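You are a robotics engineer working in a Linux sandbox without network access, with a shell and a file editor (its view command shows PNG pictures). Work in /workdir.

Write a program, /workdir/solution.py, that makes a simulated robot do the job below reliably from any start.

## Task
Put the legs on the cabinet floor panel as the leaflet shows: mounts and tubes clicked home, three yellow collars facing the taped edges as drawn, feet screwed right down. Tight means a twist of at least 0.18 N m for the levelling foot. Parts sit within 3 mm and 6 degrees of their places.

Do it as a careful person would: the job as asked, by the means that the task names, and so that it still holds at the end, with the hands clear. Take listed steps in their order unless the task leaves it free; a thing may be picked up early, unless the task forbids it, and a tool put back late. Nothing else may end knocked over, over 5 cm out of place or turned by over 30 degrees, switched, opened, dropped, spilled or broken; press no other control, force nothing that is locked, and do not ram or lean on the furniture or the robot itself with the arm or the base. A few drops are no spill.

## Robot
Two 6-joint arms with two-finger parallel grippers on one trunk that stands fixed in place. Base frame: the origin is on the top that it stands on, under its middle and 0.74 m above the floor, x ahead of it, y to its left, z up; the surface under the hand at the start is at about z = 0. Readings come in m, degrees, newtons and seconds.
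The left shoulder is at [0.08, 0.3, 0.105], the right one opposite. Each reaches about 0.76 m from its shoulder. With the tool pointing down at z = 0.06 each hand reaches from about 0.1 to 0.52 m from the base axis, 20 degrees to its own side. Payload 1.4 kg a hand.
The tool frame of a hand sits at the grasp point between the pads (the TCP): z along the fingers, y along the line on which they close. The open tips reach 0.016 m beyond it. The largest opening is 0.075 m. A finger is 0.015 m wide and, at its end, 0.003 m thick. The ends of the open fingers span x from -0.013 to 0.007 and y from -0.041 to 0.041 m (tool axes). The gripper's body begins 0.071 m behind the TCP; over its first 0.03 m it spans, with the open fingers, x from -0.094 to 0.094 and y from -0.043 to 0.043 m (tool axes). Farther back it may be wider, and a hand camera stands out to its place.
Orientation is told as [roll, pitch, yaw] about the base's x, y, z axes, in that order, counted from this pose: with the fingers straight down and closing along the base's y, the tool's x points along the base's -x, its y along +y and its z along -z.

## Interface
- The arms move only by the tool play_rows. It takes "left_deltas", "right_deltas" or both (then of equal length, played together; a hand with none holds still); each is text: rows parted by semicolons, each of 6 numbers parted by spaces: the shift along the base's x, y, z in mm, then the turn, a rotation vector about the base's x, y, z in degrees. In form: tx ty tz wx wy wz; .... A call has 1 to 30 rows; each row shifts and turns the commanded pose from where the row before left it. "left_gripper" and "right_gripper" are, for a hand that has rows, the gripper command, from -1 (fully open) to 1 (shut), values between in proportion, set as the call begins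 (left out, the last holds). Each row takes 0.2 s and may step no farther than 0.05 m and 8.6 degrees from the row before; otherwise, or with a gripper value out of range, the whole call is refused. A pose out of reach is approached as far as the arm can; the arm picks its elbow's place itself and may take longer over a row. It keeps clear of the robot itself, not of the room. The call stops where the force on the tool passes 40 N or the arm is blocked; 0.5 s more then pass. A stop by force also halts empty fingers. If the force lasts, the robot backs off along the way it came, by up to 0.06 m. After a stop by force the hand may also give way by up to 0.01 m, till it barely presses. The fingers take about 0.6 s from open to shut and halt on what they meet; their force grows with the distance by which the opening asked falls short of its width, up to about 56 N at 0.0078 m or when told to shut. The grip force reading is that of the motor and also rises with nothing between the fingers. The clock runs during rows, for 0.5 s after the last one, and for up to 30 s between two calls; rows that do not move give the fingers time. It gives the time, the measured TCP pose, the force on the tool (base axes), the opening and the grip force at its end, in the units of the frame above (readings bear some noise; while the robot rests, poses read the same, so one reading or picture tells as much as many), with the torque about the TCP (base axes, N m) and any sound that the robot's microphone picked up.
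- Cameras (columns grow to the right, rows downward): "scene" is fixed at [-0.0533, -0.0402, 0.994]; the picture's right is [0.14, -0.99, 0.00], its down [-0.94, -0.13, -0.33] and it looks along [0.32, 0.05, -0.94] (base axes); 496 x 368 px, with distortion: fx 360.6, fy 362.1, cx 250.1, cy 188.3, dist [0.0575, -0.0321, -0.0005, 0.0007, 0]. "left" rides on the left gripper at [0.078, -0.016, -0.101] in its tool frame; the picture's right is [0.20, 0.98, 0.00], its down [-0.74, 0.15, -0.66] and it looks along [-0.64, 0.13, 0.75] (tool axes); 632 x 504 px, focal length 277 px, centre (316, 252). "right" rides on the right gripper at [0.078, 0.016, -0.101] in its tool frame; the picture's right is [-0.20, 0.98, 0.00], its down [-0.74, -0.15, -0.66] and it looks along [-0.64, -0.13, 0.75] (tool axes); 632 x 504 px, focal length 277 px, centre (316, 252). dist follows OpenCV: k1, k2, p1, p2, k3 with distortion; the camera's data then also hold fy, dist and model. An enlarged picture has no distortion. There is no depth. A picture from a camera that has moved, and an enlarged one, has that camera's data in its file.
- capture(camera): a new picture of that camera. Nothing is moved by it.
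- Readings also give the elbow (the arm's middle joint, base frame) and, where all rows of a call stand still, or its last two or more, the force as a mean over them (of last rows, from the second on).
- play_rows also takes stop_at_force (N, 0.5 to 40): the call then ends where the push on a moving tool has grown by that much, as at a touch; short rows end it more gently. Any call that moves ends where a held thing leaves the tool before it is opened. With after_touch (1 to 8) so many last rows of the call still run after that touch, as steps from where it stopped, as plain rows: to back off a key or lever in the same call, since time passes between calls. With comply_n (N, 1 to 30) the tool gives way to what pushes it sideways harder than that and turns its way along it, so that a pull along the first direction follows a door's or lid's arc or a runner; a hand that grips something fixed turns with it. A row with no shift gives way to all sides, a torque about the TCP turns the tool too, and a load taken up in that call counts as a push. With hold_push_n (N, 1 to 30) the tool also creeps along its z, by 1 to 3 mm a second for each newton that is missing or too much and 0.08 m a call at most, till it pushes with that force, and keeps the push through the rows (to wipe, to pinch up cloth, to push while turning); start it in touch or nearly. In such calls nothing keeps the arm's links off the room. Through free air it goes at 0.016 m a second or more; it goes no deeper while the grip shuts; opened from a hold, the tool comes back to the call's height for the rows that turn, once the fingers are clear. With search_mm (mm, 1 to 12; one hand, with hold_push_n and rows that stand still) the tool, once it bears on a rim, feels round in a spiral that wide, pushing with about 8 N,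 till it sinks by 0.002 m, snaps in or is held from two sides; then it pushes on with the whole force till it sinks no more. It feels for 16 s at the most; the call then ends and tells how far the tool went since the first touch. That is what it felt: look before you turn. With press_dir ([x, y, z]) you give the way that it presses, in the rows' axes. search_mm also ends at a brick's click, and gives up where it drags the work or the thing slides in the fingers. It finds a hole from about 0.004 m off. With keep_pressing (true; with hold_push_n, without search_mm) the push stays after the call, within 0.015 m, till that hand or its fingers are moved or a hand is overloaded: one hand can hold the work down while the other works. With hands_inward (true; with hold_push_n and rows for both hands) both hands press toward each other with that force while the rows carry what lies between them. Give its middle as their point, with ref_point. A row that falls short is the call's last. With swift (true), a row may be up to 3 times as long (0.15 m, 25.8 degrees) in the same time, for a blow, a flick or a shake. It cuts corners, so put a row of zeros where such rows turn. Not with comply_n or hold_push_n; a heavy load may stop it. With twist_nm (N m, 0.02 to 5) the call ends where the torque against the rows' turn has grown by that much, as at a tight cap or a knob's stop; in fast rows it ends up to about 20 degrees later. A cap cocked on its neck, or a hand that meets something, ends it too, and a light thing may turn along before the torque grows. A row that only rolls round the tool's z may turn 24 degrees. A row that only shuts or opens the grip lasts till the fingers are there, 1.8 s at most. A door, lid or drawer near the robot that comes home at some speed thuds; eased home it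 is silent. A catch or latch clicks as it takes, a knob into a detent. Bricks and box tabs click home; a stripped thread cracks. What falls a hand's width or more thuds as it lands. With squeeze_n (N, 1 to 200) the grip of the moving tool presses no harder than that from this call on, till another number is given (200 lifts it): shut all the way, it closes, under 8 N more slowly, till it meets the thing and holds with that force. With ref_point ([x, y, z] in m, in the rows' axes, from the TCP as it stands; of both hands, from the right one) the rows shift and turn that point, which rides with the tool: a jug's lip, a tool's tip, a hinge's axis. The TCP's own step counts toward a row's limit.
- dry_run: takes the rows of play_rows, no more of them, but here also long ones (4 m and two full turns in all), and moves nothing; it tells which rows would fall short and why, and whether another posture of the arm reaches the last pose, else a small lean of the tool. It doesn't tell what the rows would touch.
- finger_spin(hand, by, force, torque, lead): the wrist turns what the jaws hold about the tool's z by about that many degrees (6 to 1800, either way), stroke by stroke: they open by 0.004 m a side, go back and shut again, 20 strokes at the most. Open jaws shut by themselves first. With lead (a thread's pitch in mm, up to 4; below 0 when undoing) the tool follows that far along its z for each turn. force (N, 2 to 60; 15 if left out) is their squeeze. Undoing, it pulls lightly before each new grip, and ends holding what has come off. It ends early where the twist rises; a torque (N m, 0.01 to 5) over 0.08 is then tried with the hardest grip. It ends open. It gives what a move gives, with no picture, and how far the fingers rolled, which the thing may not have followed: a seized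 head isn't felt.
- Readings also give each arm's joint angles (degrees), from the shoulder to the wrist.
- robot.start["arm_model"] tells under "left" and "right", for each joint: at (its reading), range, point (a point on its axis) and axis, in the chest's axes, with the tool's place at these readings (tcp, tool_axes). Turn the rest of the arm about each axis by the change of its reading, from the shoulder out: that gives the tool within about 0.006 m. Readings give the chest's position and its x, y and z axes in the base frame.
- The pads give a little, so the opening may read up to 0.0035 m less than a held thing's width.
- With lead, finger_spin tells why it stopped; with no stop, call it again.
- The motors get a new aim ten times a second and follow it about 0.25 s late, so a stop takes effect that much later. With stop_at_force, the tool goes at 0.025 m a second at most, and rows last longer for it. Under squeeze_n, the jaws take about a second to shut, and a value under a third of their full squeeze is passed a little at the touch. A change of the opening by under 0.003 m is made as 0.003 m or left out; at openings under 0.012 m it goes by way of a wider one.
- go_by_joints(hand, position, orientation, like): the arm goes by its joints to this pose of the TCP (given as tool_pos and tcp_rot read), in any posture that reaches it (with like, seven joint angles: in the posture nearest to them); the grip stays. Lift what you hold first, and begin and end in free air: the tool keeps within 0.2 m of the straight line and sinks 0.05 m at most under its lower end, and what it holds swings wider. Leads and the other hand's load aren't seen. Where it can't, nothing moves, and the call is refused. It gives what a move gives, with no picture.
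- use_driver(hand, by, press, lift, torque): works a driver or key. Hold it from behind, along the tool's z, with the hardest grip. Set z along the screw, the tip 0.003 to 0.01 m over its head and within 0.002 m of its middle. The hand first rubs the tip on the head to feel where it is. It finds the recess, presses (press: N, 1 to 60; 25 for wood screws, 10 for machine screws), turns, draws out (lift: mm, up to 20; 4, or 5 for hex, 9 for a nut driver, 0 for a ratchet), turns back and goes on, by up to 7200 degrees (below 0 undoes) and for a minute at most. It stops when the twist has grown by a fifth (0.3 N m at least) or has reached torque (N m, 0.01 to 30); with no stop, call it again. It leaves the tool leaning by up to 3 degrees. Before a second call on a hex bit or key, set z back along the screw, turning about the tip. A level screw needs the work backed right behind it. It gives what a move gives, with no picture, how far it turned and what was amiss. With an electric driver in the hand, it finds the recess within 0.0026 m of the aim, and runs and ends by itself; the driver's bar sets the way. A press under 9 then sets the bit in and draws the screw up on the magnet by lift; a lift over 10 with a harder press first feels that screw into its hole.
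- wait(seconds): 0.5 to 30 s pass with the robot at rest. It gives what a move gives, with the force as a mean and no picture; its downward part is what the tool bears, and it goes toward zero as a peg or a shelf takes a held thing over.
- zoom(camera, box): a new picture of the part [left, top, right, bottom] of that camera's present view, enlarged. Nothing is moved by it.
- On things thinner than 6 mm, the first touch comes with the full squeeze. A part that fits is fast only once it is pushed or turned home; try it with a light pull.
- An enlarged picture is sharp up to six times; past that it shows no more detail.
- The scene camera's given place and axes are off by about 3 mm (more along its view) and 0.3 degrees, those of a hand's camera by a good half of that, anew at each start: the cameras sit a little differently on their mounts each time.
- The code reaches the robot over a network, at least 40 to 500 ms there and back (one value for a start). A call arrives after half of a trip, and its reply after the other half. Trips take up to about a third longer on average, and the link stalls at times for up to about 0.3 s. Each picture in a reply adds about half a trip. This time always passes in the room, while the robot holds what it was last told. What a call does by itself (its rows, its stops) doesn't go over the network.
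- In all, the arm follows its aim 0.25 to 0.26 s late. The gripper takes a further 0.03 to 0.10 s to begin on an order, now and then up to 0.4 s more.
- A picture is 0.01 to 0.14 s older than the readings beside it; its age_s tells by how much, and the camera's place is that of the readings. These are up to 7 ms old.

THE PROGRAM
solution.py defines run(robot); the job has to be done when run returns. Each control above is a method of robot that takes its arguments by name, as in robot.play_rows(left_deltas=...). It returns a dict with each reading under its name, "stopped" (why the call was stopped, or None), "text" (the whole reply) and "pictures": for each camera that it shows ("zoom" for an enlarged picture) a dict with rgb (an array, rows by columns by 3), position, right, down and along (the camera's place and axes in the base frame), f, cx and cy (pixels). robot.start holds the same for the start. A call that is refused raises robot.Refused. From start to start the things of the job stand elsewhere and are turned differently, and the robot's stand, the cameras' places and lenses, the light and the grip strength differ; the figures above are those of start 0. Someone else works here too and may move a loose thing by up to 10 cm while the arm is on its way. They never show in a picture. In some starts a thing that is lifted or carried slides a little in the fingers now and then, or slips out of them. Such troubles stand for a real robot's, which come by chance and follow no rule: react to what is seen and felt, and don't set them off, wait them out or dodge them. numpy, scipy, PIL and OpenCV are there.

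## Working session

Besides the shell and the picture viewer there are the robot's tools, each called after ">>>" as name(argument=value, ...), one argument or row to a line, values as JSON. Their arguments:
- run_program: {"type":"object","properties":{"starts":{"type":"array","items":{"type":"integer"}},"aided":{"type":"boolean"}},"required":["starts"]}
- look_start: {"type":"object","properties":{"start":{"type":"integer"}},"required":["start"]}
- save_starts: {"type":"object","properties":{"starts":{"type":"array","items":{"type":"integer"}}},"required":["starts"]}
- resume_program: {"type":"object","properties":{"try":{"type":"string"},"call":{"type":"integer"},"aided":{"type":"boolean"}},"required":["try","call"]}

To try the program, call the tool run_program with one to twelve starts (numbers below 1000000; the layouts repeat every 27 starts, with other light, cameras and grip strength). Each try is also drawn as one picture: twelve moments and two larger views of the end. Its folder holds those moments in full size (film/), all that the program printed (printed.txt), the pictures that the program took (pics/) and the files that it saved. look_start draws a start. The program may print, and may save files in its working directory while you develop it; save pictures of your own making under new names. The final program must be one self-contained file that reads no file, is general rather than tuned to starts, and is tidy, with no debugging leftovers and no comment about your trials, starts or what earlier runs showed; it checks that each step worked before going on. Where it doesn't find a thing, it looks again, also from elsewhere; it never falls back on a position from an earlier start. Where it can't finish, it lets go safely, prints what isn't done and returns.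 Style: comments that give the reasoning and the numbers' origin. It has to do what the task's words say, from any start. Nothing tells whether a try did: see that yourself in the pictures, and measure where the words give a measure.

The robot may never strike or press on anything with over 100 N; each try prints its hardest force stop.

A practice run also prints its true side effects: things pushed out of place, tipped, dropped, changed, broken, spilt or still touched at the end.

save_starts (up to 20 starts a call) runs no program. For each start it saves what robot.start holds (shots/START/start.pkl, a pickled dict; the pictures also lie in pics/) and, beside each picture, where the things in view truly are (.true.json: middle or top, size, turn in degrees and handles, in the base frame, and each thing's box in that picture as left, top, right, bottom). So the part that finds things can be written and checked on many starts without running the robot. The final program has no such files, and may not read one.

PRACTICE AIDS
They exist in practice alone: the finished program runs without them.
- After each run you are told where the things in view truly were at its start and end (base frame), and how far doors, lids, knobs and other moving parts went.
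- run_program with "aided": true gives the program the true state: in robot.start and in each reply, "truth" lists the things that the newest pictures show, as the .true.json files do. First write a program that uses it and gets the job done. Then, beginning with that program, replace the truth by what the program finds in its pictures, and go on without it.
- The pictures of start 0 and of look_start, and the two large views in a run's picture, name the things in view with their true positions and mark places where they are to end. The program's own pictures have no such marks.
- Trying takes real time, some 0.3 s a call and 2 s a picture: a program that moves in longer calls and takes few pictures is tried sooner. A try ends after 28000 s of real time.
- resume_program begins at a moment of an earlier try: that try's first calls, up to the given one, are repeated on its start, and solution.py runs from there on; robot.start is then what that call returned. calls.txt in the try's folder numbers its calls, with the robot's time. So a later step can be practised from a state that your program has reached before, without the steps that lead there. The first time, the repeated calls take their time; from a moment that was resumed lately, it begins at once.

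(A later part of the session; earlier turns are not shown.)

>>> run_program(
  starts=[217,218,220,221,223,225,227,229,231,232,234,236],
)

```text
start 217: the program ran to its end; ended at 1550 s after 951 calls; force stops 0; side effects: none; picture: runs/076_start217/film.png
truly, at the start (base frame, m): cabinet floor panel middle [0.345, 0.148, 0.009], turned -87.0 degrees; plinth collar middle [0.406, 0.336, 0.012], turned -71.0 degrees; plinth collar middle [0.404, 0.423, 0.012], turned -111.0 degrees; plinth collar middle [0.478, 0.378, 0.012], turned -4.0 degrees; leg mount middle [0.157, 0.302, 0.018], turned -100.0 degrees; leg tube middle [0.388, -0.037, 0.052], turned -99.0 degrees; levelling foot middle [0.144, 0.007, 0.021], turned -105.0 degrees; leg mount middle [0.151, 0.44, 0.018], turned -114.0 degrees; leg tube middle [0.389, -0.166, 0.052], turned -85.0 degrees; levelling foot middle [0.123, -0.114, 0.021], turned -95.0 degrees; leg mount middle [0.271, 0.346, 0.018], turned -59.0 degrees; leg tube middle [0.451, -0.032, 0.052], turned -96.0 degrees; levelling foot middle [0.299, -0.044, 0.021], turned -104.0 degrees; leg mount middle [0.248, 0.456, 0.018], turned -83.0 degrees; leg tube middle [0.591, -0.072, 0.052], turned -56.0 degrees; levelling foot middle [0.213, -0.079, 0.021], turned -60.0 degrees
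truly, at the end (base frame, m): cabinet floor panel middle [0.345, 0.148, 0.009], turned -88.0 degrees; plinth collar middle [0.255, 0.052, 0.096], turned -87.0 degrees; plinth collar middle [0.248, 0.236, 0.096], turned -89.0 degrees; plinth collar middle [0.438, 0.053, 0.096], turned 1.0 degrees; leg mount middle [0.261, 0.052, 0.027], turned -177.0 degrees; leg tube middle [0.254, 0.236, 0.074], turned -92.0 degrees; levelling foot middle [0.254, 0.236, 0.121], turned -60.0 degrees; leg mount middle [0.254, 0.236, 0.027], turned -88.0 degrees; leg tube middle [0.261, 0.052, 0.074], turned -41.0 degrees; levelling foot middle [0.261, 0.052, 0.121], turned -59.0 degrees; leg mount middle [0.43, 0.243, 0.027], turned -88.0 degrees; leg tube middle [0.43, 0.243, 0.074], turned -65.0 degrees; levelling foot middle [0.43, 0.243, 0.121], turned -92.0 degrees; leg mount middle [0.437, 0.059, 0.027], turned 93.0 degrees; leg tube middle [0.437, 0.059, 0.074], turned -89.0 degrees; levelling foot middle [0.437, 0.059, 0.121], turned -21.0 degrees
Done: four legs are clicked home, with their collars and tight feet.

start 218: the program ran to its end; ended at 1501 s after 993 calls; force stops 0; side effects: none; picture: runs/076_start218/film.png
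truly, at the start (base frame, m): cabinet floor panel middle [0.313, 0.137, 0.009], turned -85.0 degrees; plinth collar middle [0.38, 0.326, 0.012], turned -85.0 degrees; plinth collar middle [0.446, 0.436, 0.012], turned -106.0 degrees; plinth collar middle [0.469, 0.329, 0.012], turned 12.0 degrees; leg mount middle [0.183, 0.347, 0.018], turned -62.0 degrees; leg tube middle [0.378, -0.046, 0.052], turned -93.0 degrees; levelling foot middle [0.189, -0.058, 0.021], turned -99.0 degrees; leg mount middle [0.167, 0.442, 0.018], turned -120.0 degrees; leg tube middle [0.381, -0.109, 0.052], turned -101.0 degrees; levelling foot middle [0.089, -0.098, 0.021], turned -60.0 degrees; leg mount middle [0.293, 0.349, 0.018], turned -93.0 degrees; leg tube middle [0.471, -0.049, 0.052], turned -119.0 degrees; levelling foot middle [0.289, -0.061, 0.021], turned -89.0 degrees; leg mount middle [0.305, 0.437, 0.018], turned -73.0 degrees; leg tube middle [0.549, -0.047, 0.052], turned -52.0 degrees; levelling foot middle [0.25, -0.162, 0.021], turned -111.0 degrees
truly, at the end (base frame, m): cabinet floor panel middle [0.313, 0.138, 0.009], turned -86.0 degrees; plinth collar middle [0.213, 0.223, 0.096], turned -86.0 degrees; plinth collar middle [0.226, 0.04, 0.096], turned -86.0 degrees; plinth collar middle [0.409, 0.046, 0.096], turned 4.0 degrees; leg mount middle [0.233, 0.04, 0.027], turned -176.0 degrees; leg tube middle [0.219, 0.223, 0.074], turned -63.0 degrees; levelling foot middle [0.219, 0.223, 0.121], turned -53.0 degrees; leg mount middle [0.219, 0.223, 0.027], turned -86.0 degrees; leg tube middle [0.233, 0.04, 0.074], turned -104.0 degrees; levelling foot middle [0.395, 0.236, 0.121], turned 10.0 degrees; leg mount middle [0.395, 0.236, 0.027], turned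 -86.0 degrees; leg tube middle [0.395, 0.236, 0.074], turned -95.0 degrees; levelling foot middle [0.233, 0.04, 0.121], turned -72.0 degrees; leg mount middle [0.408, 0.053, 0.027], turned -85.0 degrees; leg tube middle [0.408, 0.053, 0.074], turned -5.0 degrees; levelling foot middle [0.408, 0.053, 0.121], turned -78.0 degrees
Done: four legs are clicked home, with their collars and tight feet.

start 220: the program ran to its end; ended at 1683 s after 995 calls; force stops 0; side effects: none; picture: runs/076_start220/film.png
truly, at the start (base frame, m): cabinet floor panel middle [0.358, 0.057, 0.009], turned -92.0 degrees; plinth collar middle [0.398, 0.238, 0.012], turned -86.0 degrees; plinth collar middle [0.368, 0.332, 0.012], turned -118.0 degrees; plinth collar middle [0.469, 0.322, 0.012], turned -10.0 degrees; leg mount middle [0.148, 0.173, 0.018], turned -97.0 degrees; leg tube middle [0.374, -0.155, 0.052], turned -99.0 degrees; levelling foot middle [0.209, -0.153, 0.021], turned -118.0 degrees; leg mount middle [0.182, 0.263, 0.018], turned -110.0 degrees; leg tube middle [0.387, -0.243, 0.052], turned -75.0 degrees; levelling foot middle [0.115, -0.162, 0.021], turned -56.0 degrees; leg mount middle [0.291, 0.253, 0.018], turned -82.0 degrees; leg tube middle [0.47, -0.137, 0.052], turned -124.0 degrees; levelling foot middle [0.295, -0.133, 0.021], turned -80.0 degrees; leg mount middle [0.25, 0.353, 0.018], turned -80.0 degrees; leg tube middle [0.519, -0.218, 0.052], turned -112.0 degrees; levelling foot middle [0.25, -0.244, 0.021], turned -94.0 degrees
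truly, at the end (base frame, m): cabinet floor panel middle [0.357, 0.059, 0.009], turned -92.0 degrees; plinth collar middle [0.442, -0.043, 0.096], turned -2.0 degrees; plinth collar middle [0.268, 0.154, 0.096], turned -92.0 degrees; plinth collar middle [0.26, -0.029, 0.096], turned -93.0 degrees; leg mount middle [0.442, -0.037, 0.027], turned 178.0 degrees; leg tube middle [0.45, 0.147, 0.074], turned -42.0 degrees; levelling foot middle [0.275, 0.155, 0.121], turned -76.0 degrees; leg mount middle [0.275, 0.155, 0.027], turned -92.0 degrees; leg tube middle [0.267, -0.029, 0.074], turned -40.0 degrees; levelling foot middle [0.267, -0.029, 0.121], turned -52.0 degrees; leg mount middle [0.267, -0.029, 0.027], turned 178.0 degrees; leg tube middle [0.442, -0.037, 0.074], turned -107.0 degrees; levelling foot middle [0.45, 0.147, 0.121], turned -67.0 degrees; leg mount middle [0.45, 0.147, 0.027], turned 178.0 degrees; leg tube middle [0.275, 0.155, 0.074], turned -52.0 degrees; levelling foot middle [0.442, -0.037, 0.121], turned -55.0 degrees
Done: four legs are clicked home, with their collars and tight feet.

start 221: the program ran to its end; ended at 1521 s after 995 calls; force stops 0; side effects: none; picture: runs/076_start221/film.png
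truly, at the start (base frame, m): cabinet floor panel middle [0.328, 0.134, 0.009], turned -87.0 degrees; plinth collar middle [0.396, 0.338, 0.012], turned -83.0 degrees; plinth collar middle [0.404, 0.451, 0.012], turned -116.0 degrees; plinth collar middle [0.486, 0.338, 0.012], turned -31.0 degrees; leg mount middle [0.179, 0.347, 0.018], turned -104.0 degrees; leg tube middle [0.389, -0.049, 0.052], turned -94.0 degrees; levelling foot middle [0.13, -0.02, 0.021], turned -111.0 degrees; leg mount middle [0.229, 0.444, 0.018], turned -99.0 degrees; leg tube middle [0.389, -0.128, 0.052], turned -87.0 degrees; levelling foot middle [0.209, -0.168, 0.021], turned -94.0 degrees; leg mount middle [0.287, 0.355, 0.018], turned -100.0 degrees; leg tube middle [0.459, -0.062, 0.052], turned -90.0 degrees; levelling foot middle [0.291, -0.055, 0.021], turned -86.0 degrees; leg mount middle [0.321, 0.448, 0.018], turned -88.0 degrees; leg tube middle [0.454, -0.126, 0.052], turned -102.0 degrees; levelling foot middle [0.288, -0.137, 0.021], turned -83.0 degrees
truly, at the end (base frame, m): cabinet floor panel middle [0.328, 0.134, 0.009], turned -87.0 degrees; plinth collar middle [0.239, 0.039, 0.096], turned -87.0 degrees; plinth collar middle [0.421, 0.041, 0.096], turned 2.0 degrees; plinth collar middle [0.231, 0.222, 0.096], turned -88.0 degrees; leg mount middle [0.422, 0.047, 0.027], turned -177.0 degrees; leg tube middle [0.237, 0.222, 0.074], turned -65.0 degrees; levelling foot middle [0.237, 0.222, 0.121], turned -59.0 degrees; leg mount middle [0.237, 0.222, 0.027], turned -87.0 degrees; leg tube middle [0.422, 0.047, 0.074], turned -73.0 degrees; levelling foot middle [0.246, 0.039, 0.121], turned -82.0 degrees; leg mount middle [0.246, 0.039, 0.027],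 turned -176.0 degrees; leg tube middle [0.413, 0.231, 0.074], turned -51.0 degrees; levelling foot middle [0.413, 0.231, 0.121], turned -64.0 degrees; leg mount middle [0.413, 0.231, 0.027], turned -178.0 degrees; leg tube middle [0.246, 0.039, 0.074], turned -97.0 degrees; levelling foot middle [0.422, 0.047, 0.121], turned -65.0 degrees
Looking again: a mount isn't where it was.
Done: four legs are clicked home, with their collars and tight feet.

start 223: the program ran to its end; ended at 1485 s after 965 calls; force stops 0; side effects: none; picture: runs/076_start223/film.png
truly, at the start (base frame, m): cabinet floor panel middle [0.292, 0.152, 0.009], turned -88.0 degrees; plinth collar middle [0.374, 0.333, 0.012], turned -89.0 degrees; plinth collar middle [0.458, 0.426, 0.012], turned -86.0 degrees; plinth collar middle [0.499, 0.355, 0.012], turned 23.0 degrees; leg mount middle [0.202, 0.34, 0.018], turned -72.0 degrees; leg tube middle [0.476, 0.053, 0.052], turned -86.0 degrees; levelling foot middle [0.104, 0.009, 0.021], turned -88.0 degrees; leg mount middle [0.177, 0.439, 0.018], turned -94.0 degrees; leg tube middle [0.396, -0.117, 0.052], turned -86.0 degrees; levelling foot middle [0.106, -0.088, 0.021], turned -67.0 degrees; leg mount middle [0.3, 0.335, 0.018], turned -95.0 degrees; leg tube middle [0.474, -0.032, 0.052], turned -71.0 degrees; levelling foot middle [0.252, -0.048, 0.021], turned -98.0 degrees; leg mount middle [0.277, 0.449, 0.018], turned -87.0 degrees; leg tube middle [0.485, -0.147, 0.052], turned -101.0 degrees; levelling foot middle [0.307, -0.155, 0.021], turned -95.0 degrees
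truly, at the end (base frame, m): cabinet floor panel middle [0.292, 0.152, 0.009], turned -88.0 degrees; plinth collar middle [0.202, 0.057, 0.096], turned -89.0 degrees; plinth collar middle [0.196, 0.241, 0.096], turned -88.0 degrees; plinth collar middle [0.384, 0.057, 0.096], turned -1.0 degrees; leg mount middle [0.208, 0.057, 0.027], turned -179.0 degrees; leg tube middle [0.202, 0.241, 0.074], turned -66.0 degrees; levelling foot middle [0.208, 0.057, 0.121], turned -58.0 degrees; leg mount middle [0.378, 0.247, 0.027], turned -178.0 degrees; leg tube middle [0.208, 0.057, 0.074], turned -44.0 degrees; levelling foot middle [0.202, 0.241, 0.121], turned -1.0 degrees; leg mount middle [0.202, 0.241, 0.027], turned -88.0 degrees; leg tube middle [0.378, 0.247, 0.074], turned -51.0 degrees; levelling foot middle [0.378, 0.247, 0.121], turned -64.0 degrees; leg mount middle [0.384, 0.063, 0.027], turned -179.0 degrees; leg tube middle [0.384, 0.063, 0.074], turned -68.0 degrees; levelling foot middle [0.384, 0.063, 0.121], turned -78.0 degrees
Done: four legs are clicked home, with their collars and tight feet.

start 225: the program ran to its end; ended at 1527 s after 1027 calls; force stops 0; side effects: none; picture: runs/076_start225/film.png
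truly, at the start (base frame, m): cabinet floor panel middle [0.365, 0.04, 0.009], turned -85.0 degrees; plinth collar middle [0.424, 0.236, 0.012], turned -78.0 degrees; plinth collar middle [0.468, 0.324, 0.012], turned -104.0 degrees; plinth collar middle [0.49, 0.253, 0.012], turned 0.0 degrees; leg mount middle [0.127, 0.145, 0.018], turned -105.0 degrees; leg tube middle [0.385, -0.159, 0.052], turned -89.0 degrees; levelling foot middle [0.126, -0.141, 0.021], turned -94.0 degrees; leg mount middle [0.208, 0.307, 0.018], turned -127.0 degrees; leg tube middle [0.394, -0.246, 0.052], turned -102.0 degrees; levelling foot middle [0.171, -0.234, 0.021], turned -74.0 degrees; leg mount middle [0.329, 0.243, 0.018], turned -88.0 degrees; leg tube middle [0.465, -0.144, 0.052], turned -86.0 degrees; levelling foot middle [0.302, -0.147, 0.021], turned -90.0 degrees; leg mount middle [0.306, 0.35, 0.018], turned -94.0 degrees; leg tube middle [0.486, -0.219, 0.052], turned -69.0 degrees; levelling foot middle [0.284, -0.231, 0.021], turned -91.0 degrees
truly, at the end (base frame, m): cabinet floor panel middle [0.365, 0.04, 0.009], turned -85.0 degrees; plinth collar middle [0.265, 0.124, 0.096], turned -85.0 degrees; plinth collar middle [0.279, -0.059, 0.096], turned -86.0 degrees; plinth collar middle [0.462, -0.051, 0.096], turned 5.0 degrees; leg mount middle [0.461, -0.044, 0.027], turned -176.0 degrees; leg tube middle [0.446, 0.139, 0.074], turned 15.0 degrees; levelling foot middle [0.271, 0.125, 0.121], turned -23.0 degrees; leg mount middle [0.446, 0.139, 0.027], turned -175.0 degrees; leg tube middle [0.286, -0.059, 0.074], turned -70.0 degrees; levelling foot middle [0.286, -0.059, 0.121], turned -20.0 degrees; leg mount middle [0.271, 0.125, 0.027],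 turned -85.0 degrees; leg tube middle [0.271, 0.125, 0.074], turned -42.0 degrees; levelling foot middle [0.446, 0.139, 0.121], turned -108.0 degrees; leg mount middle [0.286, -0.059, 0.027], turned 95.0 degrees; leg tube middle [0.461, -0.044, 0.074], turned -48.0 degrees; levelling foot middle [0.461, -0.044, 0.121], turned -54.0 degrees
Done: four legs are clicked home, with their collars and tight feet.

start 227: the program ran to its end; ended at 1840 s after 1036 calls; force stops 0; side effects: none; picture: runs/076_start227/film.png
truly, at the start (base frame, m): cabinet floor panel middle [0.288, 0.131, 0.009], turned -90.0 degrees; plinth collar middle [0.391, 0.344, 0.012], turned -68.0 degrees; plinth collar middle [0.479, 0.439, 0.012], turned -132.0 degrees; plinth collar middle [0.488, 0.32, 0.012], turned -17.0 degrees; leg mount middle [0.168, 0.323, 0.018], turned -83.0 degrees; leg tube middle [0.381, -0.041, 0.052], turned -98.0 degrees; levelling foot middle [0.084, 0.054, 0.021], turned -86.0 degrees; leg mount middle [0.202, 0.435, 0.018], turned -119.0 degrees; leg tube middle [0.38, -0.109, 0.052], turned -108.0 degrees; levelling foot middle [0.165, -0.108, 0.021], turned -63.0 degrees; leg mount middle [0.304, 0.321, 0.018], turned -63.0 degrees; leg tube middle [0.474, 0.011, 0.052], turned -115.0 degrees; levelling foot middle [0.279, -0.052, 0.021], turned -86.0 degrees; leg mount middle [0.325, 0.43, 0.018], turned -82.0 degrees; leg tube middle [0.473, -0.151, 0.052], turned -81.0 degrees; levelling foot middle [0.261, -0.134, 0.021], turned -104.0 degrees
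truly, at the end (base frame, m): cabinet floor panel middle [0.288, 0.132, 0.009], turned -90.0 degrees; plinth collar middle [0.195, 0.04, 0.096], turned -91.0 degrees; plinth collar middle [0.195, 0.224, 0.096], turned -91.0 degrees; plinth collar middle [0.377, 0.034, 0.096], turned 0.0 degrees; leg mount middle [0.201, 0.04, 0.027], turned -180.0 degrees; leg tube middle [0.201, 0.224, 0.074], turned -56.0 degrees; levelling foot middle [0.377, 0.04, 0.121], turned 12.0 degrees; leg mount middle [0.377, 0.224, 0.027], turned -180.0 degrees; leg tube middle [0.201, 0.04, 0.074], turned -116.0 degrees; levelling foot middle [0.201, 0.04, 0.121], turned -49.0 degrees; leg mount middle [0.201, 0.224, 0.027], turned -90.0 degrees; leg tube middle [0.377, 0.224, 0.074], turned -70.0 degrees; levelling foot middle [0.201, 0.224, 0.121], turned -27.0 degrees; leg mount middle [0.377, 0.04, 0.027], turned 180.0 degrees; leg tube middle [0.377, 0.04, 0.074], turned -54.0 degrees; levelling foot middle [0.377, 0.224, 0.121], turned -49.0 degrees
Looking again: a mount isn't where it was.
Done: four legs are clicked home, with their collars and tight feet.

start 229: the program ran to its end; ended at 1639 s after 950 calls; force stops 0; side effects: none; picture: runs/076_start229/film.png
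truly, at the start (base frame, m): cabinet floor panel middle [0.282, 0.062, 0.009], turned -90.0 degrees; plinth collar middle [0.469, 0.144, 0.012], turned -69.0 degrees; plinth collar middle [0.462, 0.335, 0.012], turned -71.0 degrees; plinth collar middle [0.56, 0.249, 0.012], turned 16.0 degrees; leg mount middle [0.094, 0.154, 0.018], turned -75.0 degrees; leg tube middle [0.381, -0.147, 0.052], turned -71.0 degrees; levelling foot middle [0.138, -0.14, 0.021], turned -78.0 degrees; leg mount middle [0.155, 0.301, 0.018], turned -87.0 degrees; leg tube middle [0.39, -0.258, 0.052], turned -92.0 degrees; levelling foot middle [0.228, -0.228, 0.021], turned -59.0 degrees; leg mount middle [0.3, 0.251, 0.018], turned -91.0 degrees; leg tube middle [0.459, -0.143, 0.052], turned -62.0 degrees; levelling foot middle [0.308, -0.134, 0.021], turned -87.0 degrees; leg mount middle [0.261, 0.346, 0.018], turned -101.0 degrees; leg tube middle [0.498, -0.215, 0.052], turned -74.0 degrees; levelling foot middle [0.311, -0.241, 0.021], turned -86.0 degrees
truly, at the end (base frame, m): cabinet floor panel middle [0.282, 0.062, 0.009], turned -90.0 degrees; plinth collar middle [0.188, 0.153, 0.096], turned -90.0 degrees; plinth collar middle [0.188, -0.031, 0.096], turned -89.0 degrees; plinth collar middle [0.371, -0.036, 0.096], turned 1.0 degrees; leg mount middle [0.195, -0.031, 0.027], turned -89.0 degrees; leg tube middle [0.37, 0.154, 0.074], turned -73.0 degrees; levelling foot middle [0.37, 0.154, 0.121], turned -57.0 degrees; leg mount middle [0.194, 0.153, 0.027], turned -90.0 degrees; leg tube middle [0.195, -0.031, 0.074], turned -40.0 degrees; levelling foot middle [0.194, 0.153, 0.121], turned 11.0 degrees; leg mount middle [0.371, -0.03, 0.027], turned -90.0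 degrees; levelling foot middle [0.371, -0.03, 0.121], turned -82.0 degrees; leg mount middle [0.37, 0.154, 0.027], turned -89.0 degrees; leg tube middle [0.194, 0.153, 0.074], turned -13.0 degrees; levelling foot middle [0.195, -0.031, 0.121], turned -87.0 degrees; rail end stop middle [0.235, -0.324, 0.019], turned -90.0 degrees
Done: four legs are clicked home, with their collars and tight feet.

start 231: the program ran to its end; ended at 1509 s after 1015 calls; force stops 0; side effects: none; picture: runs/076_start231/film.png
truly, at the start (base frame, m): cabinet floor panel middle [0.336, 0.147, 0.009], turned -86.0 degrees; plinth collar middle [0.423, 0.35, 0.012], turned -86.0 degrees; plinth collar middle [0.386, 0.446, 0.012], turned -78.0 degrees; plinth collar middle [0.488, 0.335, 0.012], turned 8.0 degrees; leg mount middle [0.142, 0.216, 0.018], turned -110.0 degrees; leg tube middle [0.383, -0.043, 0.052], turned -93.0 degrees; levelling foot middle [0.176, -0.04, 0.021], turned -90.0 degrees; leg mount middle [0.198, 0.343, 0.018], turned -101.0 degrees; leg tube middle [0.382, -0.162, 0.052], turned -98.0 degrees; levelling foot middle [0.192, -0.17, 0.021], turned -73.0 degrees; leg mount middle [0.305, 0.336, 0.018], turned -83.0 degrees; leg tube middle [0.481, -0.034, 0.052], turned -82.0 degrees; levelling foot middle [0.264, -0.052, 0.021], turned -106.0 degrees; leg mount middle [0.263, 0.441, 0.018], turned -77.0 degrees; leg tube middle [0.489, -0.146, 0.052], turned -98.0 degrees; levelling foot middle [0.285, -0.156, 0.021], turned -79.0 degrees
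truly, at the end (base frame, m): cabinet floor panel middle [0.336, 0.147, 0.009], turned -86.0 degrees; plinth collar middle [0.249, 0.05, 0.096], turned -86.0 degrees; plinth collar middle [0.237, 0.233, 0.096], turned -86.0 degrees; plinth collar middle [0.431, 0.052, 0.096], turned 4.0 degrees; leg mount middle [0.419, 0.245, 0.027], turned -86.0 degrees; leg tube middle [0.243, 0.233, 0.074], turned -74.0 degrees; levelling foot middle [0.419, 0.245, 0.121], turned -23.0 degrees; leg mount middle [0.243, 0.233, 0.027], turned -176.0 degrees; leg tube middle [0.431, 0.061, 0.074], turned -72.0 degrees; levelling foot middle [0.255, 0.05, 0.121], turned -59.0 degrees; leg mount middle [0.255, 0.05, 0.027], turned -176.0 degrees; leg tube middle [0.419, 0.245, 0.074], turned -50.0 degrees; levelling foot middle [0.243, 0.233, 0.121], turned -100.0 degrees; leg mount middle [0.431, 0.061, 0.027], turned -176.0 degrees; leg tube middle [0.255, 0.05, 0.074], turned -48.0 degrees; levelling foot middle [0.431, 0.061, 0.121], turned -49.0 degrees
Done: four legs are clicked home, with their collars and tight feet.

start 232: the program ran to its end; ended at 1615 s after 944 calls; force stops 0; side effects: none; picture: runs/076_start232/film.png
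truly, at the start (base frame, m): cabinet floor panel middle [0.273, 0.045, 0.009], turned -95.0 degrees; plinth collar middle [0.469, 0.148, 0.012], turned -102.0 degrees; plinth collar middle [0.38, 0.241, 0.012], turned -93.0 degrees; plinth collar middle [0.517, 0.271, 0.012], turned -6.0 degrees; leg mount middle [0.19, 0.255, 0.018], turned -91.0 degrees; leg tube middle [0.499, -0.041, 0.052], turned -113.0 degrees; levelling foot middle [0.227, -0.152, 0.021], turned -90.0 degrees; leg mount middle [0.162, 0.344, 0.018], turned -93.0 degrees; leg tube middle [0.382, -0.216, 0.052], turned -83.0 degrees; levelling foot middle [0.229, -0.273, 0.021], turned -92.0 degrees; leg mount middle [0.291, 0.248, 0.018], turned -77.0 degrees; leg tube middle [0.478, -0.146, 0.052], turned -93.0 degrees; levelling foot middle [0.325, -0.144, 0.021], turned -98.0 degrees; leg mount middle [0.248, 0.347, 0.018], turned -67.0 degrees; leg tube middle [0.464, -0.253, 0.052], turned -126.0 degrees; levelling foot middle [0.306, -0.25, 0.021], turned -73.0 degrees
truly, at the end (base frame, m): cabinet floor panel middle [0.273, 0.046, 0.009], turned -95.0 degrees; plinth collar middle [0.172, -0.038, 0.096], turned -95.0 degrees; plinth collar middle [0.189, 0.145, 0.096], turned -96.0 degrees; plinth collar middle [0.352, -0.06, 0.096], turned -4.0 degrees; leg mount middle [0.353, -0.054, 0.027], turned 175.0 degrees; leg tube middle [0.37, 0.129, 0.074], turned -106.0 degrees; levelling foot middle [0.37, 0.129, 0.121], turned -75.0 degrees; leg mount middle [0.194, 0.145, 0.027], turned -95.0 degrees; leg tube middle [0.178, -0.038, 0.074], turned -34.0 degrees; levelling foot middle [0.353, -0.054, 0.121], turned -104.0 degrees; leg mount middle [0.37, 0.129, 0.027], turned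 -95.0 degrees; leg tube middle [0.353, -0.054, 0.074], turned -76.0 degrees; levelling foot middle [0.194, 0.145, 0.121], turned -92.0 degrees; leg mount middle [0.178, -0.038, 0.027], turned -5.0 degrees; leg tube middle [0.194, 0.145, 0.074], turned -60.0 degrees; levelling foot middle [0.178, -0.038, 0.121], turned -77.0 degrees
Done: four legs are clicked home, with their collars and tight feet.

start 234: the program ran to its end; ended at 2220 s after 1309 calls; force stops 0; side effects: none; picture: runs/076_start234/film.png
truly, at the start (base frame, m): cabinet floor panel middle [0.307, 0.043, 0.009], turned -97.0 degrees; plinth collar middle [0.403, 0.231, 0.012], turned -80.0 degrees; plinth collar middle [0.366, 0.325, 0.012], turned -83.0 degrees; plinth collar middle [0.45, 0.317, 0.012], turned -17.0 degrees; leg mount middle [0.105, 0.137, 0.018], turned -116.0 degrees; leg tube middle [0.38, -0.151, 0.052], turned -81.0 degrees; levelling foot middle [0.21, -0.155, 0.021], turned -85.0 degrees; leg mount middle [0.183, 0.342, 0.018], turned -63.0 degrees; leg tube middle [0.375, -0.215, 0.052], turned -90.0 degrees; levelling foot middle [0.216, -0.232, 0.021], turned -91.0 degrees; leg mount middle [0.32, 0.238, 0.018], turned -84.0 degrees; leg tube middle [0.447, -0.15, 0.052], turned -107.0 degrees; levelling foot middle [0.296, -0.153, 0.021], turned -90.0 degrees; leg mount middle [0.224, 0.245, 0.018], turned -89.0 degrees; leg tube middle [0.446, -0.282, 0.052], turned -94.0 degrees; levelling foot middle [0.309, -0.231, 0.021], turned -94.0 degrees
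truly, at the end (base frame, m): cabinet floor panel middle [0.307, 0.043, 0.009], turned -97.0 degrees; plinth collar middle [0.223, 0.147, 0.096], turned -100.0 degrees; plinth collar middle [0.204, -0.037, 0.096], turned -96.0 degrees; plinth collar middle [0.384, -0.065, 0.096], turned -7.0 degrees; leg mount middle [0.385, -0.059, 0.027], turned 173.0 degrees; leg tube middle [0.406, 0.124, 0.074], turned -17.0 degrees; levelling foot middle [0.232, 0.145, 0.121], turned -110.0 degrees; leg mount middle [0.232, 0.145, 0.027], turned -5.0 degrees; leg tube middle [0.232, 0.145, 0.074], turned -67.0 degrees; levelling foot middle [0.21, -0.038, 0.121], turned -29.0 degrees; leg mount middle [0.406, 0.124, 0.027], turned -97.0 degrees; leg tube middle [0.385, -0.059, 0.074], turned -90.0 degrees; levelling foot middle [0.406, 0.124, 0.121], turned -34.0 degrees; leg mount middle [0.21, -0.038, 0.027], turned 173.0 degrees; levelling foot middle [0.385, -0.059, 0.121], turned -77.0 degrees; purple oven breaker middle [0.345, -0.316, 0.037], turned -90.0 degrees
Done: four legs are clicked home, with their collars and tight feet.

start 236: the program ran to its end; ended at 1565 s after 1015 calls; force stops 0; side effects: none; picture: runs/076_start236/film.png
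truly, at the start (base frame, m): cabinet floor panel middle [0.299, 0.051, 0.009], turned -85.0 degrees; plinth collar middle [0.39, 0.25, 0.012], turned -81.0 degrees; plinth collar middle [0.488, 0.33, 0.012], turned -121.0 degrees; plinth collar middle [0.513, 0.205, 0.012], turned 1.0 degrees; leg mount middle [0.173, 0.251, 0.018], turned -101.0 degrees; leg tube middle [0.486, -0.071, 0.052], turned -91.0 degrees; levelling foot middle [0.172, -0.152, 0.021], turned -55.0 degrees; leg mount middle [0.206, 0.343, 0.018], turned -96.0 degrees; leg tube middle [0.384, -0.168, 0.052], turned -79.0 degrees; levelling foot middle [0.149, -0.24, 0.021], turned -73.0 degrees; leg mount middle [0.309, 0.25, 0.018], turned -103.0 degrees; leg tube middle [0.473, -0.153, 0.052], turned -95.0 degrees; levelling foot middle [0.269, -0.145, 0.021], turned -107.0 degrees; leg mount middle [0.315, 0.342, 0.018], turned -75.0 degrees; leg tube middle [0.42, -0.253, 0.052], turned -120.0 degrees; levelling foot middle [0.245, -0.25, 0.021], turned -91.0 degrees
truly, at the end (base frame, m): cabinet floor panel middle [0.299, 0.052, 0.009], turned -85.0 degrees; plinth collar middle [0.215, -0.048, 0.096], turned -84.0 degrees; plinth collar middle [0.198, 0.135, 0.096], turned -85.0 degrees; plinth collar middle [0.397, -0.038, 0.096], turned 5.0 degrees; leg mount middle [0.204, 0.135, 0.027], turned -175.0 degrees; leg tube middle [0.204, 0.135, 0.074], turned -38.0 degrees; levelling foot middle [0.38, 0.151, 0.121], turned -7.0 degrees; leg mount middle [0.38, 0.151, 0.027], turned -85.0 degrees; leg tube middle [0.38, 0.151, 0.074], turned -86.0 degrees; levelling foot middle [0.221, -0.048, 0.121], turned -127.0 degrees; leg mount middle [0.221, -0.048, 0.027], turned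 -174.0 degrees; leg tube middle [0.396, -0.032, 0.074], turned -84.0 degrees; levelling foot middle [0.204, 0.135, 0.121], turned -68.0 degrees; leg mount middle [0.396, -0.032, 0.027], turned -175.0 degrees; leg tube middle [0.221, -0.048, 0.074], turned -75.0 degrees; levelling foot middle [0.396, -0.032, 0.121], turned -51.0 degrees
Looking again: a mount isn't where it was.
Done: four legs are clicked home, with their collars and tight feet.
```

View /workdir/runs/076_start234/film.png

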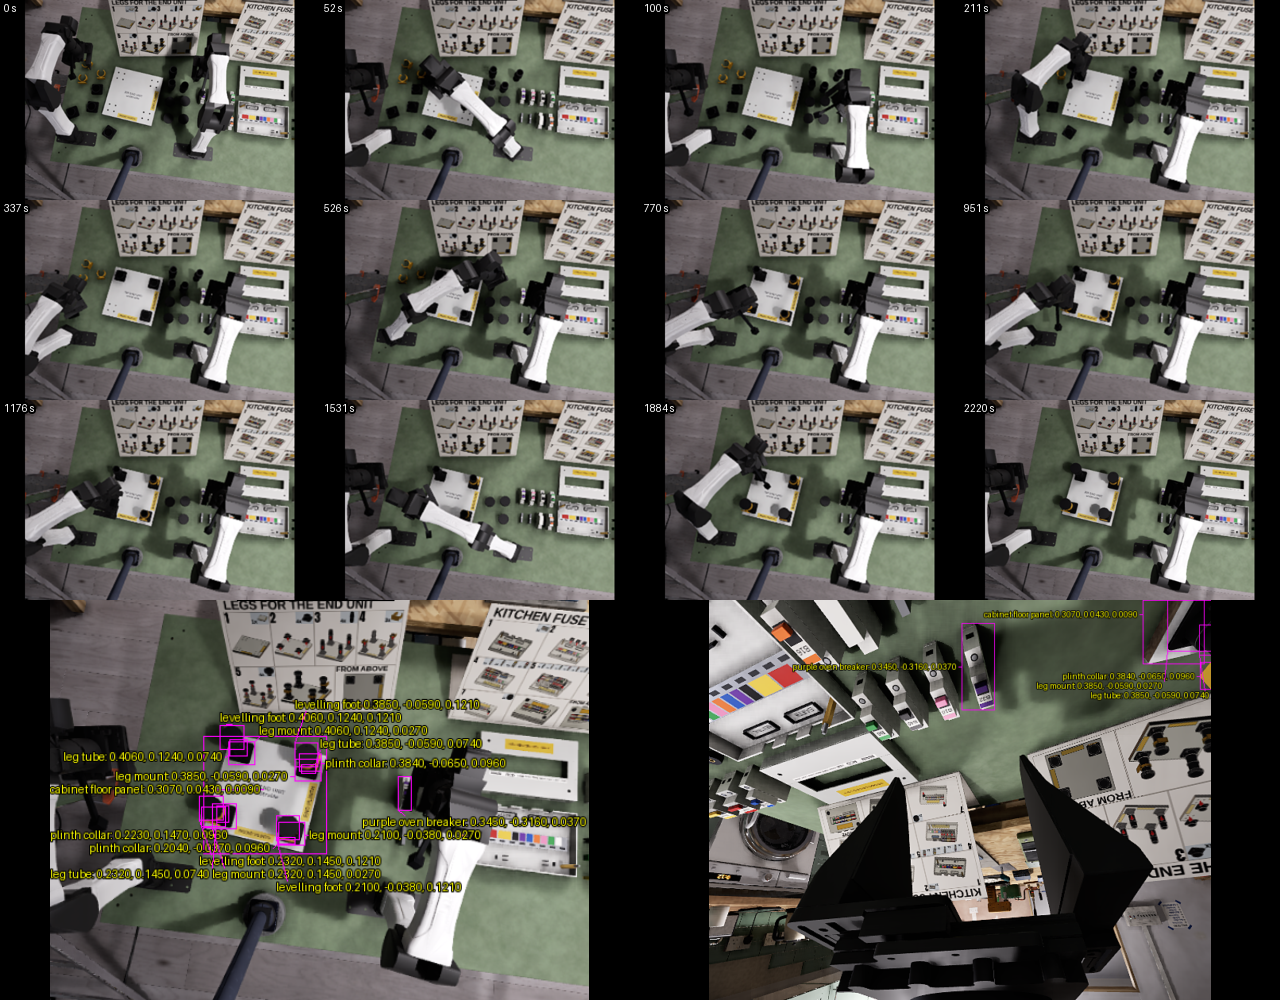

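```bash
cd /workdir; cat rs.sh bx.sh; cat dev/x_dev.py; cat dev/e23.py | head -80; tail -3 runs/076_start234/calls.txt; ls runs/076_start234/pics | wc -l; ls runs/076_start234/pics | tail -5
```

```text
echo "RESUME=('$1',$2)" > dev/r.py; shift; shift; sh bx.sh dev/r.py "$@"
cat dev/[a-j]_*.py dev/x_dev.py "$@" > solution.py


import pickle,time,traceback,copy
LOG=open('log.txt','w')
np.set_printoptions(precision=2,suppress=True,linewidth=250)
def log(*a,when=True): when and print(*[round(float(x),4) if isinstance(x,np.floating) else x for x in a],file=LOG,flush=True)
SAVED=[]; CALLS=[0]; POINTS=[]; RESUME=None
def save(name,view,fits=(),**k):
    name=f'{CALLS[0]}{name}'
    if view is None: SAVED.append(dict(name=name,**k)); return
    SAVED.append(dict(name=name,jpg=cv2.imencode('.png',view.rgb)[1],hid=cv2.imencode('.png',view.hidden)[1],f=view.f,cx=view.centre[0],cy=view.centre[1],p=view.pose.p,R=view.pose.R,gp=view.given.p,gR=view.given.R,fits=[(s,P.p,P.R) for s,P in fits],**k))
def save_all(name,views):
    for i,v in enumerate(views): save(f'{name}{i}',v)
def plain(x):
    if isinstance(x,(Pose,Part,Bench,Kinematics,Arm,View,Job,Link)): return ('@',type(x).__name__,{k:plain(v) for k,v in vars(x).items() if k not in('robot','link','worked_out','reply','shades','masks')})
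    if isinstance(x,list): return [plain(v) for v in x]
    if isinstance(x,tuple): return tuple(plain(v) for v in x)
    if isinstance(x,dict): return {k:plain(v) for k,v in x.items()}
    return copy.copy(x)
def unplain(x):
    if isinstance(x,tuple) and len(x)==3 and isinstance(x[0],str) and x[0]=='@':
        o=object.__new__(globals()[x[1]]); vars(o).update({k:unplain(v) for k,v in x[2].items()}); return o
    if isinstance(x,list): return [unplain(v) for v in x]
    if isinstance(x,tuple): return tuple(unplain(v) for v in x)
    if isinstance(x,dict): return {k:unplain(v) for k,v in x.items()}
    return x
def checkpoint(job):
    log('@',CALLS[0],'cpu',round(time.process_time()),'real',round(time.time()-T0)); s=plain(job)
    for a in s[2]['arms']: a[2]['lens'][2]['rgb']=None; a[2]['lens'][2]['hidden']=None
    s[2]['bench'][2]['clutter']=s[2]['bench'][2]['clutter'].astype(np.float16)
    POINTS.append((CALLS[0],s,job.link.clicks)); pickle.dump(POINTS,open('points.pkl','wb'))
TRUE={}
def truth_log(truth):
    for t in truth:
        if 'panel' in t['name']: TRUE['panel']=flat_pose(*t['centre'][:2],0,t['yaw']+90)
    if 'panel' not in TRUE: return
    for t in truth:
        if t['name'] in('leg mount','leg tube','plinth collar','levelling foot'):
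            P=TRUE['panel'].inv()*flat_pose(*t['centre'],t['yaw']+90)
            if 'collar' in t['name']: P=P.shifted(P.R[:,0]*.0067)
            for leg,at in enumerate(LEG_PLACES):
                if norm((P.p-at)[:2])<.004 and 'foot' not in t['name']:
                    now=np.r_[1000*(P.p-at),P.yaw]; k=(t['name'],leg)
                    if k not in TRUE or abs(wrap(now[3]-TRUE[k][3]))>.5: TRUE[k]=now; log('        true',CALLS[0],*k,now)
class Counting:
    def __init__(s,r): s.r=r; s.start=r.start; s.Refused=r.Refused
    def __getattr__(s,n):
        def f(**k):
            r=getattr(s.r,n)(**k); CALLS[0]+=1
            if r.get('truth'): truth_log(r['truth'])
            for key in r:
                if key=='stopped' and r[key] or not(key.startswith(('left_','right_','chest')) or key in('taken','stopped','text','time','stops so far','pictures','truth','arm_model') or 'joints allow' in key or 'times; it' in key or 'stopped in row' in key or 'in reach' in key): log('   !',CALLS[0],key[:150],':',str(r[key])[:200])
            return r
        return f
T0=time.time(); plain_run=run
def run(robot):
    robot=Counting(robot)
    try:
        if RESUME is None: return plain_run(robot)
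        n,s,clicks=[p for p in pickle.load(open(f'/workdir/runs/{RESUME[0]}/points.pkl','rb')) if p[0]==RESUME[1]][-1]
        job=unplain(s); job.link=Link(robot); job.link.clicks=clicks; [vars(job.bench).setdefault(*kv) for kv in dict(setbacks=[],edge=.4,worked_out={}).items()]; [vars(job).setdefault(*kv) for kv in dict(repeats=0,prepared=True,aligned=set(),doubts=set(),turned=[0.]*4,last_leg=0).items()]; CALLS[0]=n
        for a in job.arms:
            if a.part: a.part=min(job.bench.loose,key=lambda p:norm(p.pose.p-a.part.pose.p))
        for a in job.arms: a.link=job.link; vars(a.kin).setdefault('jaws',Pose()); a.wound=0.; vars(a).setdefault('opening',.075); a.note(robot.wait(seconds=.5))
        resumed(job)
    except Exception: log(traceback.format_exc())
    finally: pickle.dump(SAVED,open('views.pkl','wb')); log('end',CALLS[0],'cpu',round(time.process_time()),'real',round(time.time()-T0))
def resumed(job): job.work(); job.finish()
import os,random
LEG=3; NOW={}; MINUTES=45
VARIANTS=[.5,.35]
def truth_log(truth):
    for t in truth:
        if 'foot' in t['name'] and t['centre'][2]>.1: NOW['foot']=t['yaw']
        if 'panel' in t['name']: NOW['panel']=t['yaw']
def refit(job):
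    b=job.bench
    for _ in range(14):
        try:
            b.worked_out.clear(); b.setbacks.clear()
            kinds=[k for k in ('mount','tube','foot') if k not in b.fitted[LEG]]
            if job.link.clicks<job.clicks_due(): job.press_leg(LEG)
            elif kinds:
                plain_open=Bench.open_legs
                Bench.open_legs=lambda s,kind:[l for l in plain_open(s,kind) if l==LEG]
                try: job.carry(kinds[0])
                finally: Bench.open_legs=plain_open
            else: return
        except Trouble as t:
            log('RESULT trouble',t); job.recover()
def cycle(job,v,count):
    global RAMP
    arm,grasp,swing=job.reach_round('foot',LEG,SWINGS); popped=lambda: job.link.clicks<job.clicks_due(); out=count.setdefault(v,[]); OPEN=HANDLING['foot'].opening
    RAMP=v; log('RESULT begin',v)
    for k in range(30):
        axis=job.grip_foot(arm,LEG,grasp,swing); last=FREE_TURN-job.turned[LEG]+25<=2*swing; before=dict(NOW); n=CALLS[0]
        tight=job.stroke(arm,LEG,axis,2*swing); arm.grip(OPEN)
        if not last:
            count['light'][1]+=1
            if popped(): count['light'][0]+=1; return False
        elif tight or popped(): break
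        else: out.append('again')
    res=f"{'POP' if popped() else 'ok'}:{CALLS[0]-n}"
    if popped(): out.append(res); log('RESULT',v,res); return True
    axis=job.grip_foot(arm,LEG,grasp,-swing); yaw=NOW['foot']; res+=f":f{wrap(yaw-NOW['panel']):.0f}"+(f":p{NOW['panel']-before['panel']:.0f}" if NOW['panel']!=before['panel'] else ''); out.append(res); log('RESULT',v,res)
    for s in (8,10,12,12,12,12,11,10): job.turn_foot(arm,LEG,axis,-2.5,squeeze_n=s)
    job.turn_foot(arm,LEG,axis,-random.uniform(10,70),squeeze_n=5)
    arm.grip(OPEN); count['undo'][1]+=1; count['undo'][0]+=popped()
    job.sight_fitted(arm,'foot',LEG); job.turned[LEG]=1080-wrap(NOW['foot']-yaw); log('RESULT undone',job.turned[LEG])
    return True
def plain_run(robot):
    random.seed(os.urandom(8)); job=Job(robot); job.prepare(); count={'light':[0,0],'undo':[0,0]}; n=0
    try:
        while time.time()-T0<60*MINUTES:
            refit(job); SAVED.clear()
            try: n+=cycle(job,VARIANTS[n%len(VARIANTS)],count)
            except Trouble as t: log('RESULT trouble',t); job.recover()
    finally:
        for k,c in count.items(): print(k,*c)
1307 2214.4 s play_rows
1308 2215.3 s play_rows
1309 2220.0 s play_rows
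390
981_zoom.png
982_right.json
982_right.png
997_left.json
997_left.png
```

```bash
cd /workdir && sh bx.sh && awk '{print $1,$2,$4}' runs/076_start234/calls.txt | awk '$3!="play_rows" && $3!="capture"' | awk '$2>850 && $2<1750' | awk '{printf "%s:%s:%s ", $1,$2,$3} END{print ""}'
```

```text
612:1004.1:dry_run 613:1004.3:dry_run 710:1202.0:zoom 715:1208.8:dry_run 732:1231.0:dry_run 756:1272.5:dry_run 773:1302.9:dry_run 774:1303.1:dry_run 787:1322.2:zoom 798:1334.1:dry_run 799:1334.3:dry_run 906:1530.7:dry_run 907:1530.9:dry_run 919:1550.2:zoom 930:1565.4:dry_run 931:1565.6:dry_run 
```

>>> run_program(
  starts=[234],
  aided=true,
)

```text
start 234: the program ran to its end; ended at 2133 s after 1267 calls; force stops 0; side effects: none; picture: runs/077_start234/film.png
truly, at the start (base frame, m): cabinet floor panel middle [0.307, 0.043, 0.009], turned -97.0 degrees; plinth collar middle [0.403, 0.231, 0.012], turned -80.0 degrees; plinth collar middle [0.366, 0.325, 0.012], turned -83.0 degrees; plinth collar middle [0.45, 0.317, 0.012], turned -17.0 degrees; leg mount middle [0.105, 0.137, 0.018], turned -116.0 degrees; leg tube middle [0.38, -0.151, 0.052], turned -81.0 degrees; levelling foot middle [0.21, -0.155, 0.021], turned -85.0 degrees; leg mount middle [0.183, 0.342, 0.018], turned -63.0 degrees; leg tube middle [0.375, -0.215, 0.052], turned -90.0 degrees; levelling foot middle [0.216, -0.232, 0.021], turned -91.0 degrees; leg mount middle [0.32, 0.238, 0.018], turned -84.0 degrees; leg tube middle [0.447, -0.15, 0.052], turned -107.0 degrees; levelling foot middle [0.296, -0.153, 0.021], turned -90.0 degrees; leg mount middle [0.224, 0.245, 0.018], turned -89.0 degrees; leg tube middle [0.446, -0.282, 0.052], turned -94.0 degrees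; levelling foot middle [0.309, -0.231, 0.021], turned -94.0 degrees
truly, at the end (base frame, m): cabinet floor panel middle [0.307, 0.043, 0.009], turned -97.0 degrees; plinth collar middle [0.224, 0.145, 0.096], turned -95.0 degrees; plinth collar middle [0.203, -0.037, 0.096], turned -97.0 degrees; plinth collar middle [0.384, -0.065, 0.096], turned -7.0 degrees; leg mount middle [0.384, -0.059, 0.027], turned 173.0 degrees; leg tube middle [0.406, 0.124, 0.074], turned -13.0 degrees; levelling foot middle [0.231, 0.145, 0.121], turned -117.0 degrees; leg mount middle [0.231, 0.145, 0.027], turned -95.0 degrees; leg tube middle [0.231, 0.145, 0.074], turned -77.0 degrees; levelling foot middle [0.21, -0.038, 0.121], turned -26.0 degrees; leg mount middle [0.406, 0.124, 0.027], turned -97.0 degrees; leg tube middle [0.384, -0.059, 0.074], turned -94.0 degrees; levelling foot middle [0.406, 0.124, 0.121], turned -32.0 degrees; leg mount middle [0.21, -0.038, 0.027], turned 174.0 degrees; levelling foot middle [0.384, -0.059, 0.121], turned -72.0 degrees; purple oven breaker middle [0.345, -0.316, 0.037], turned -90.0 degrees
Done: four legs are clicked home, with their collars and tight feet.
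```

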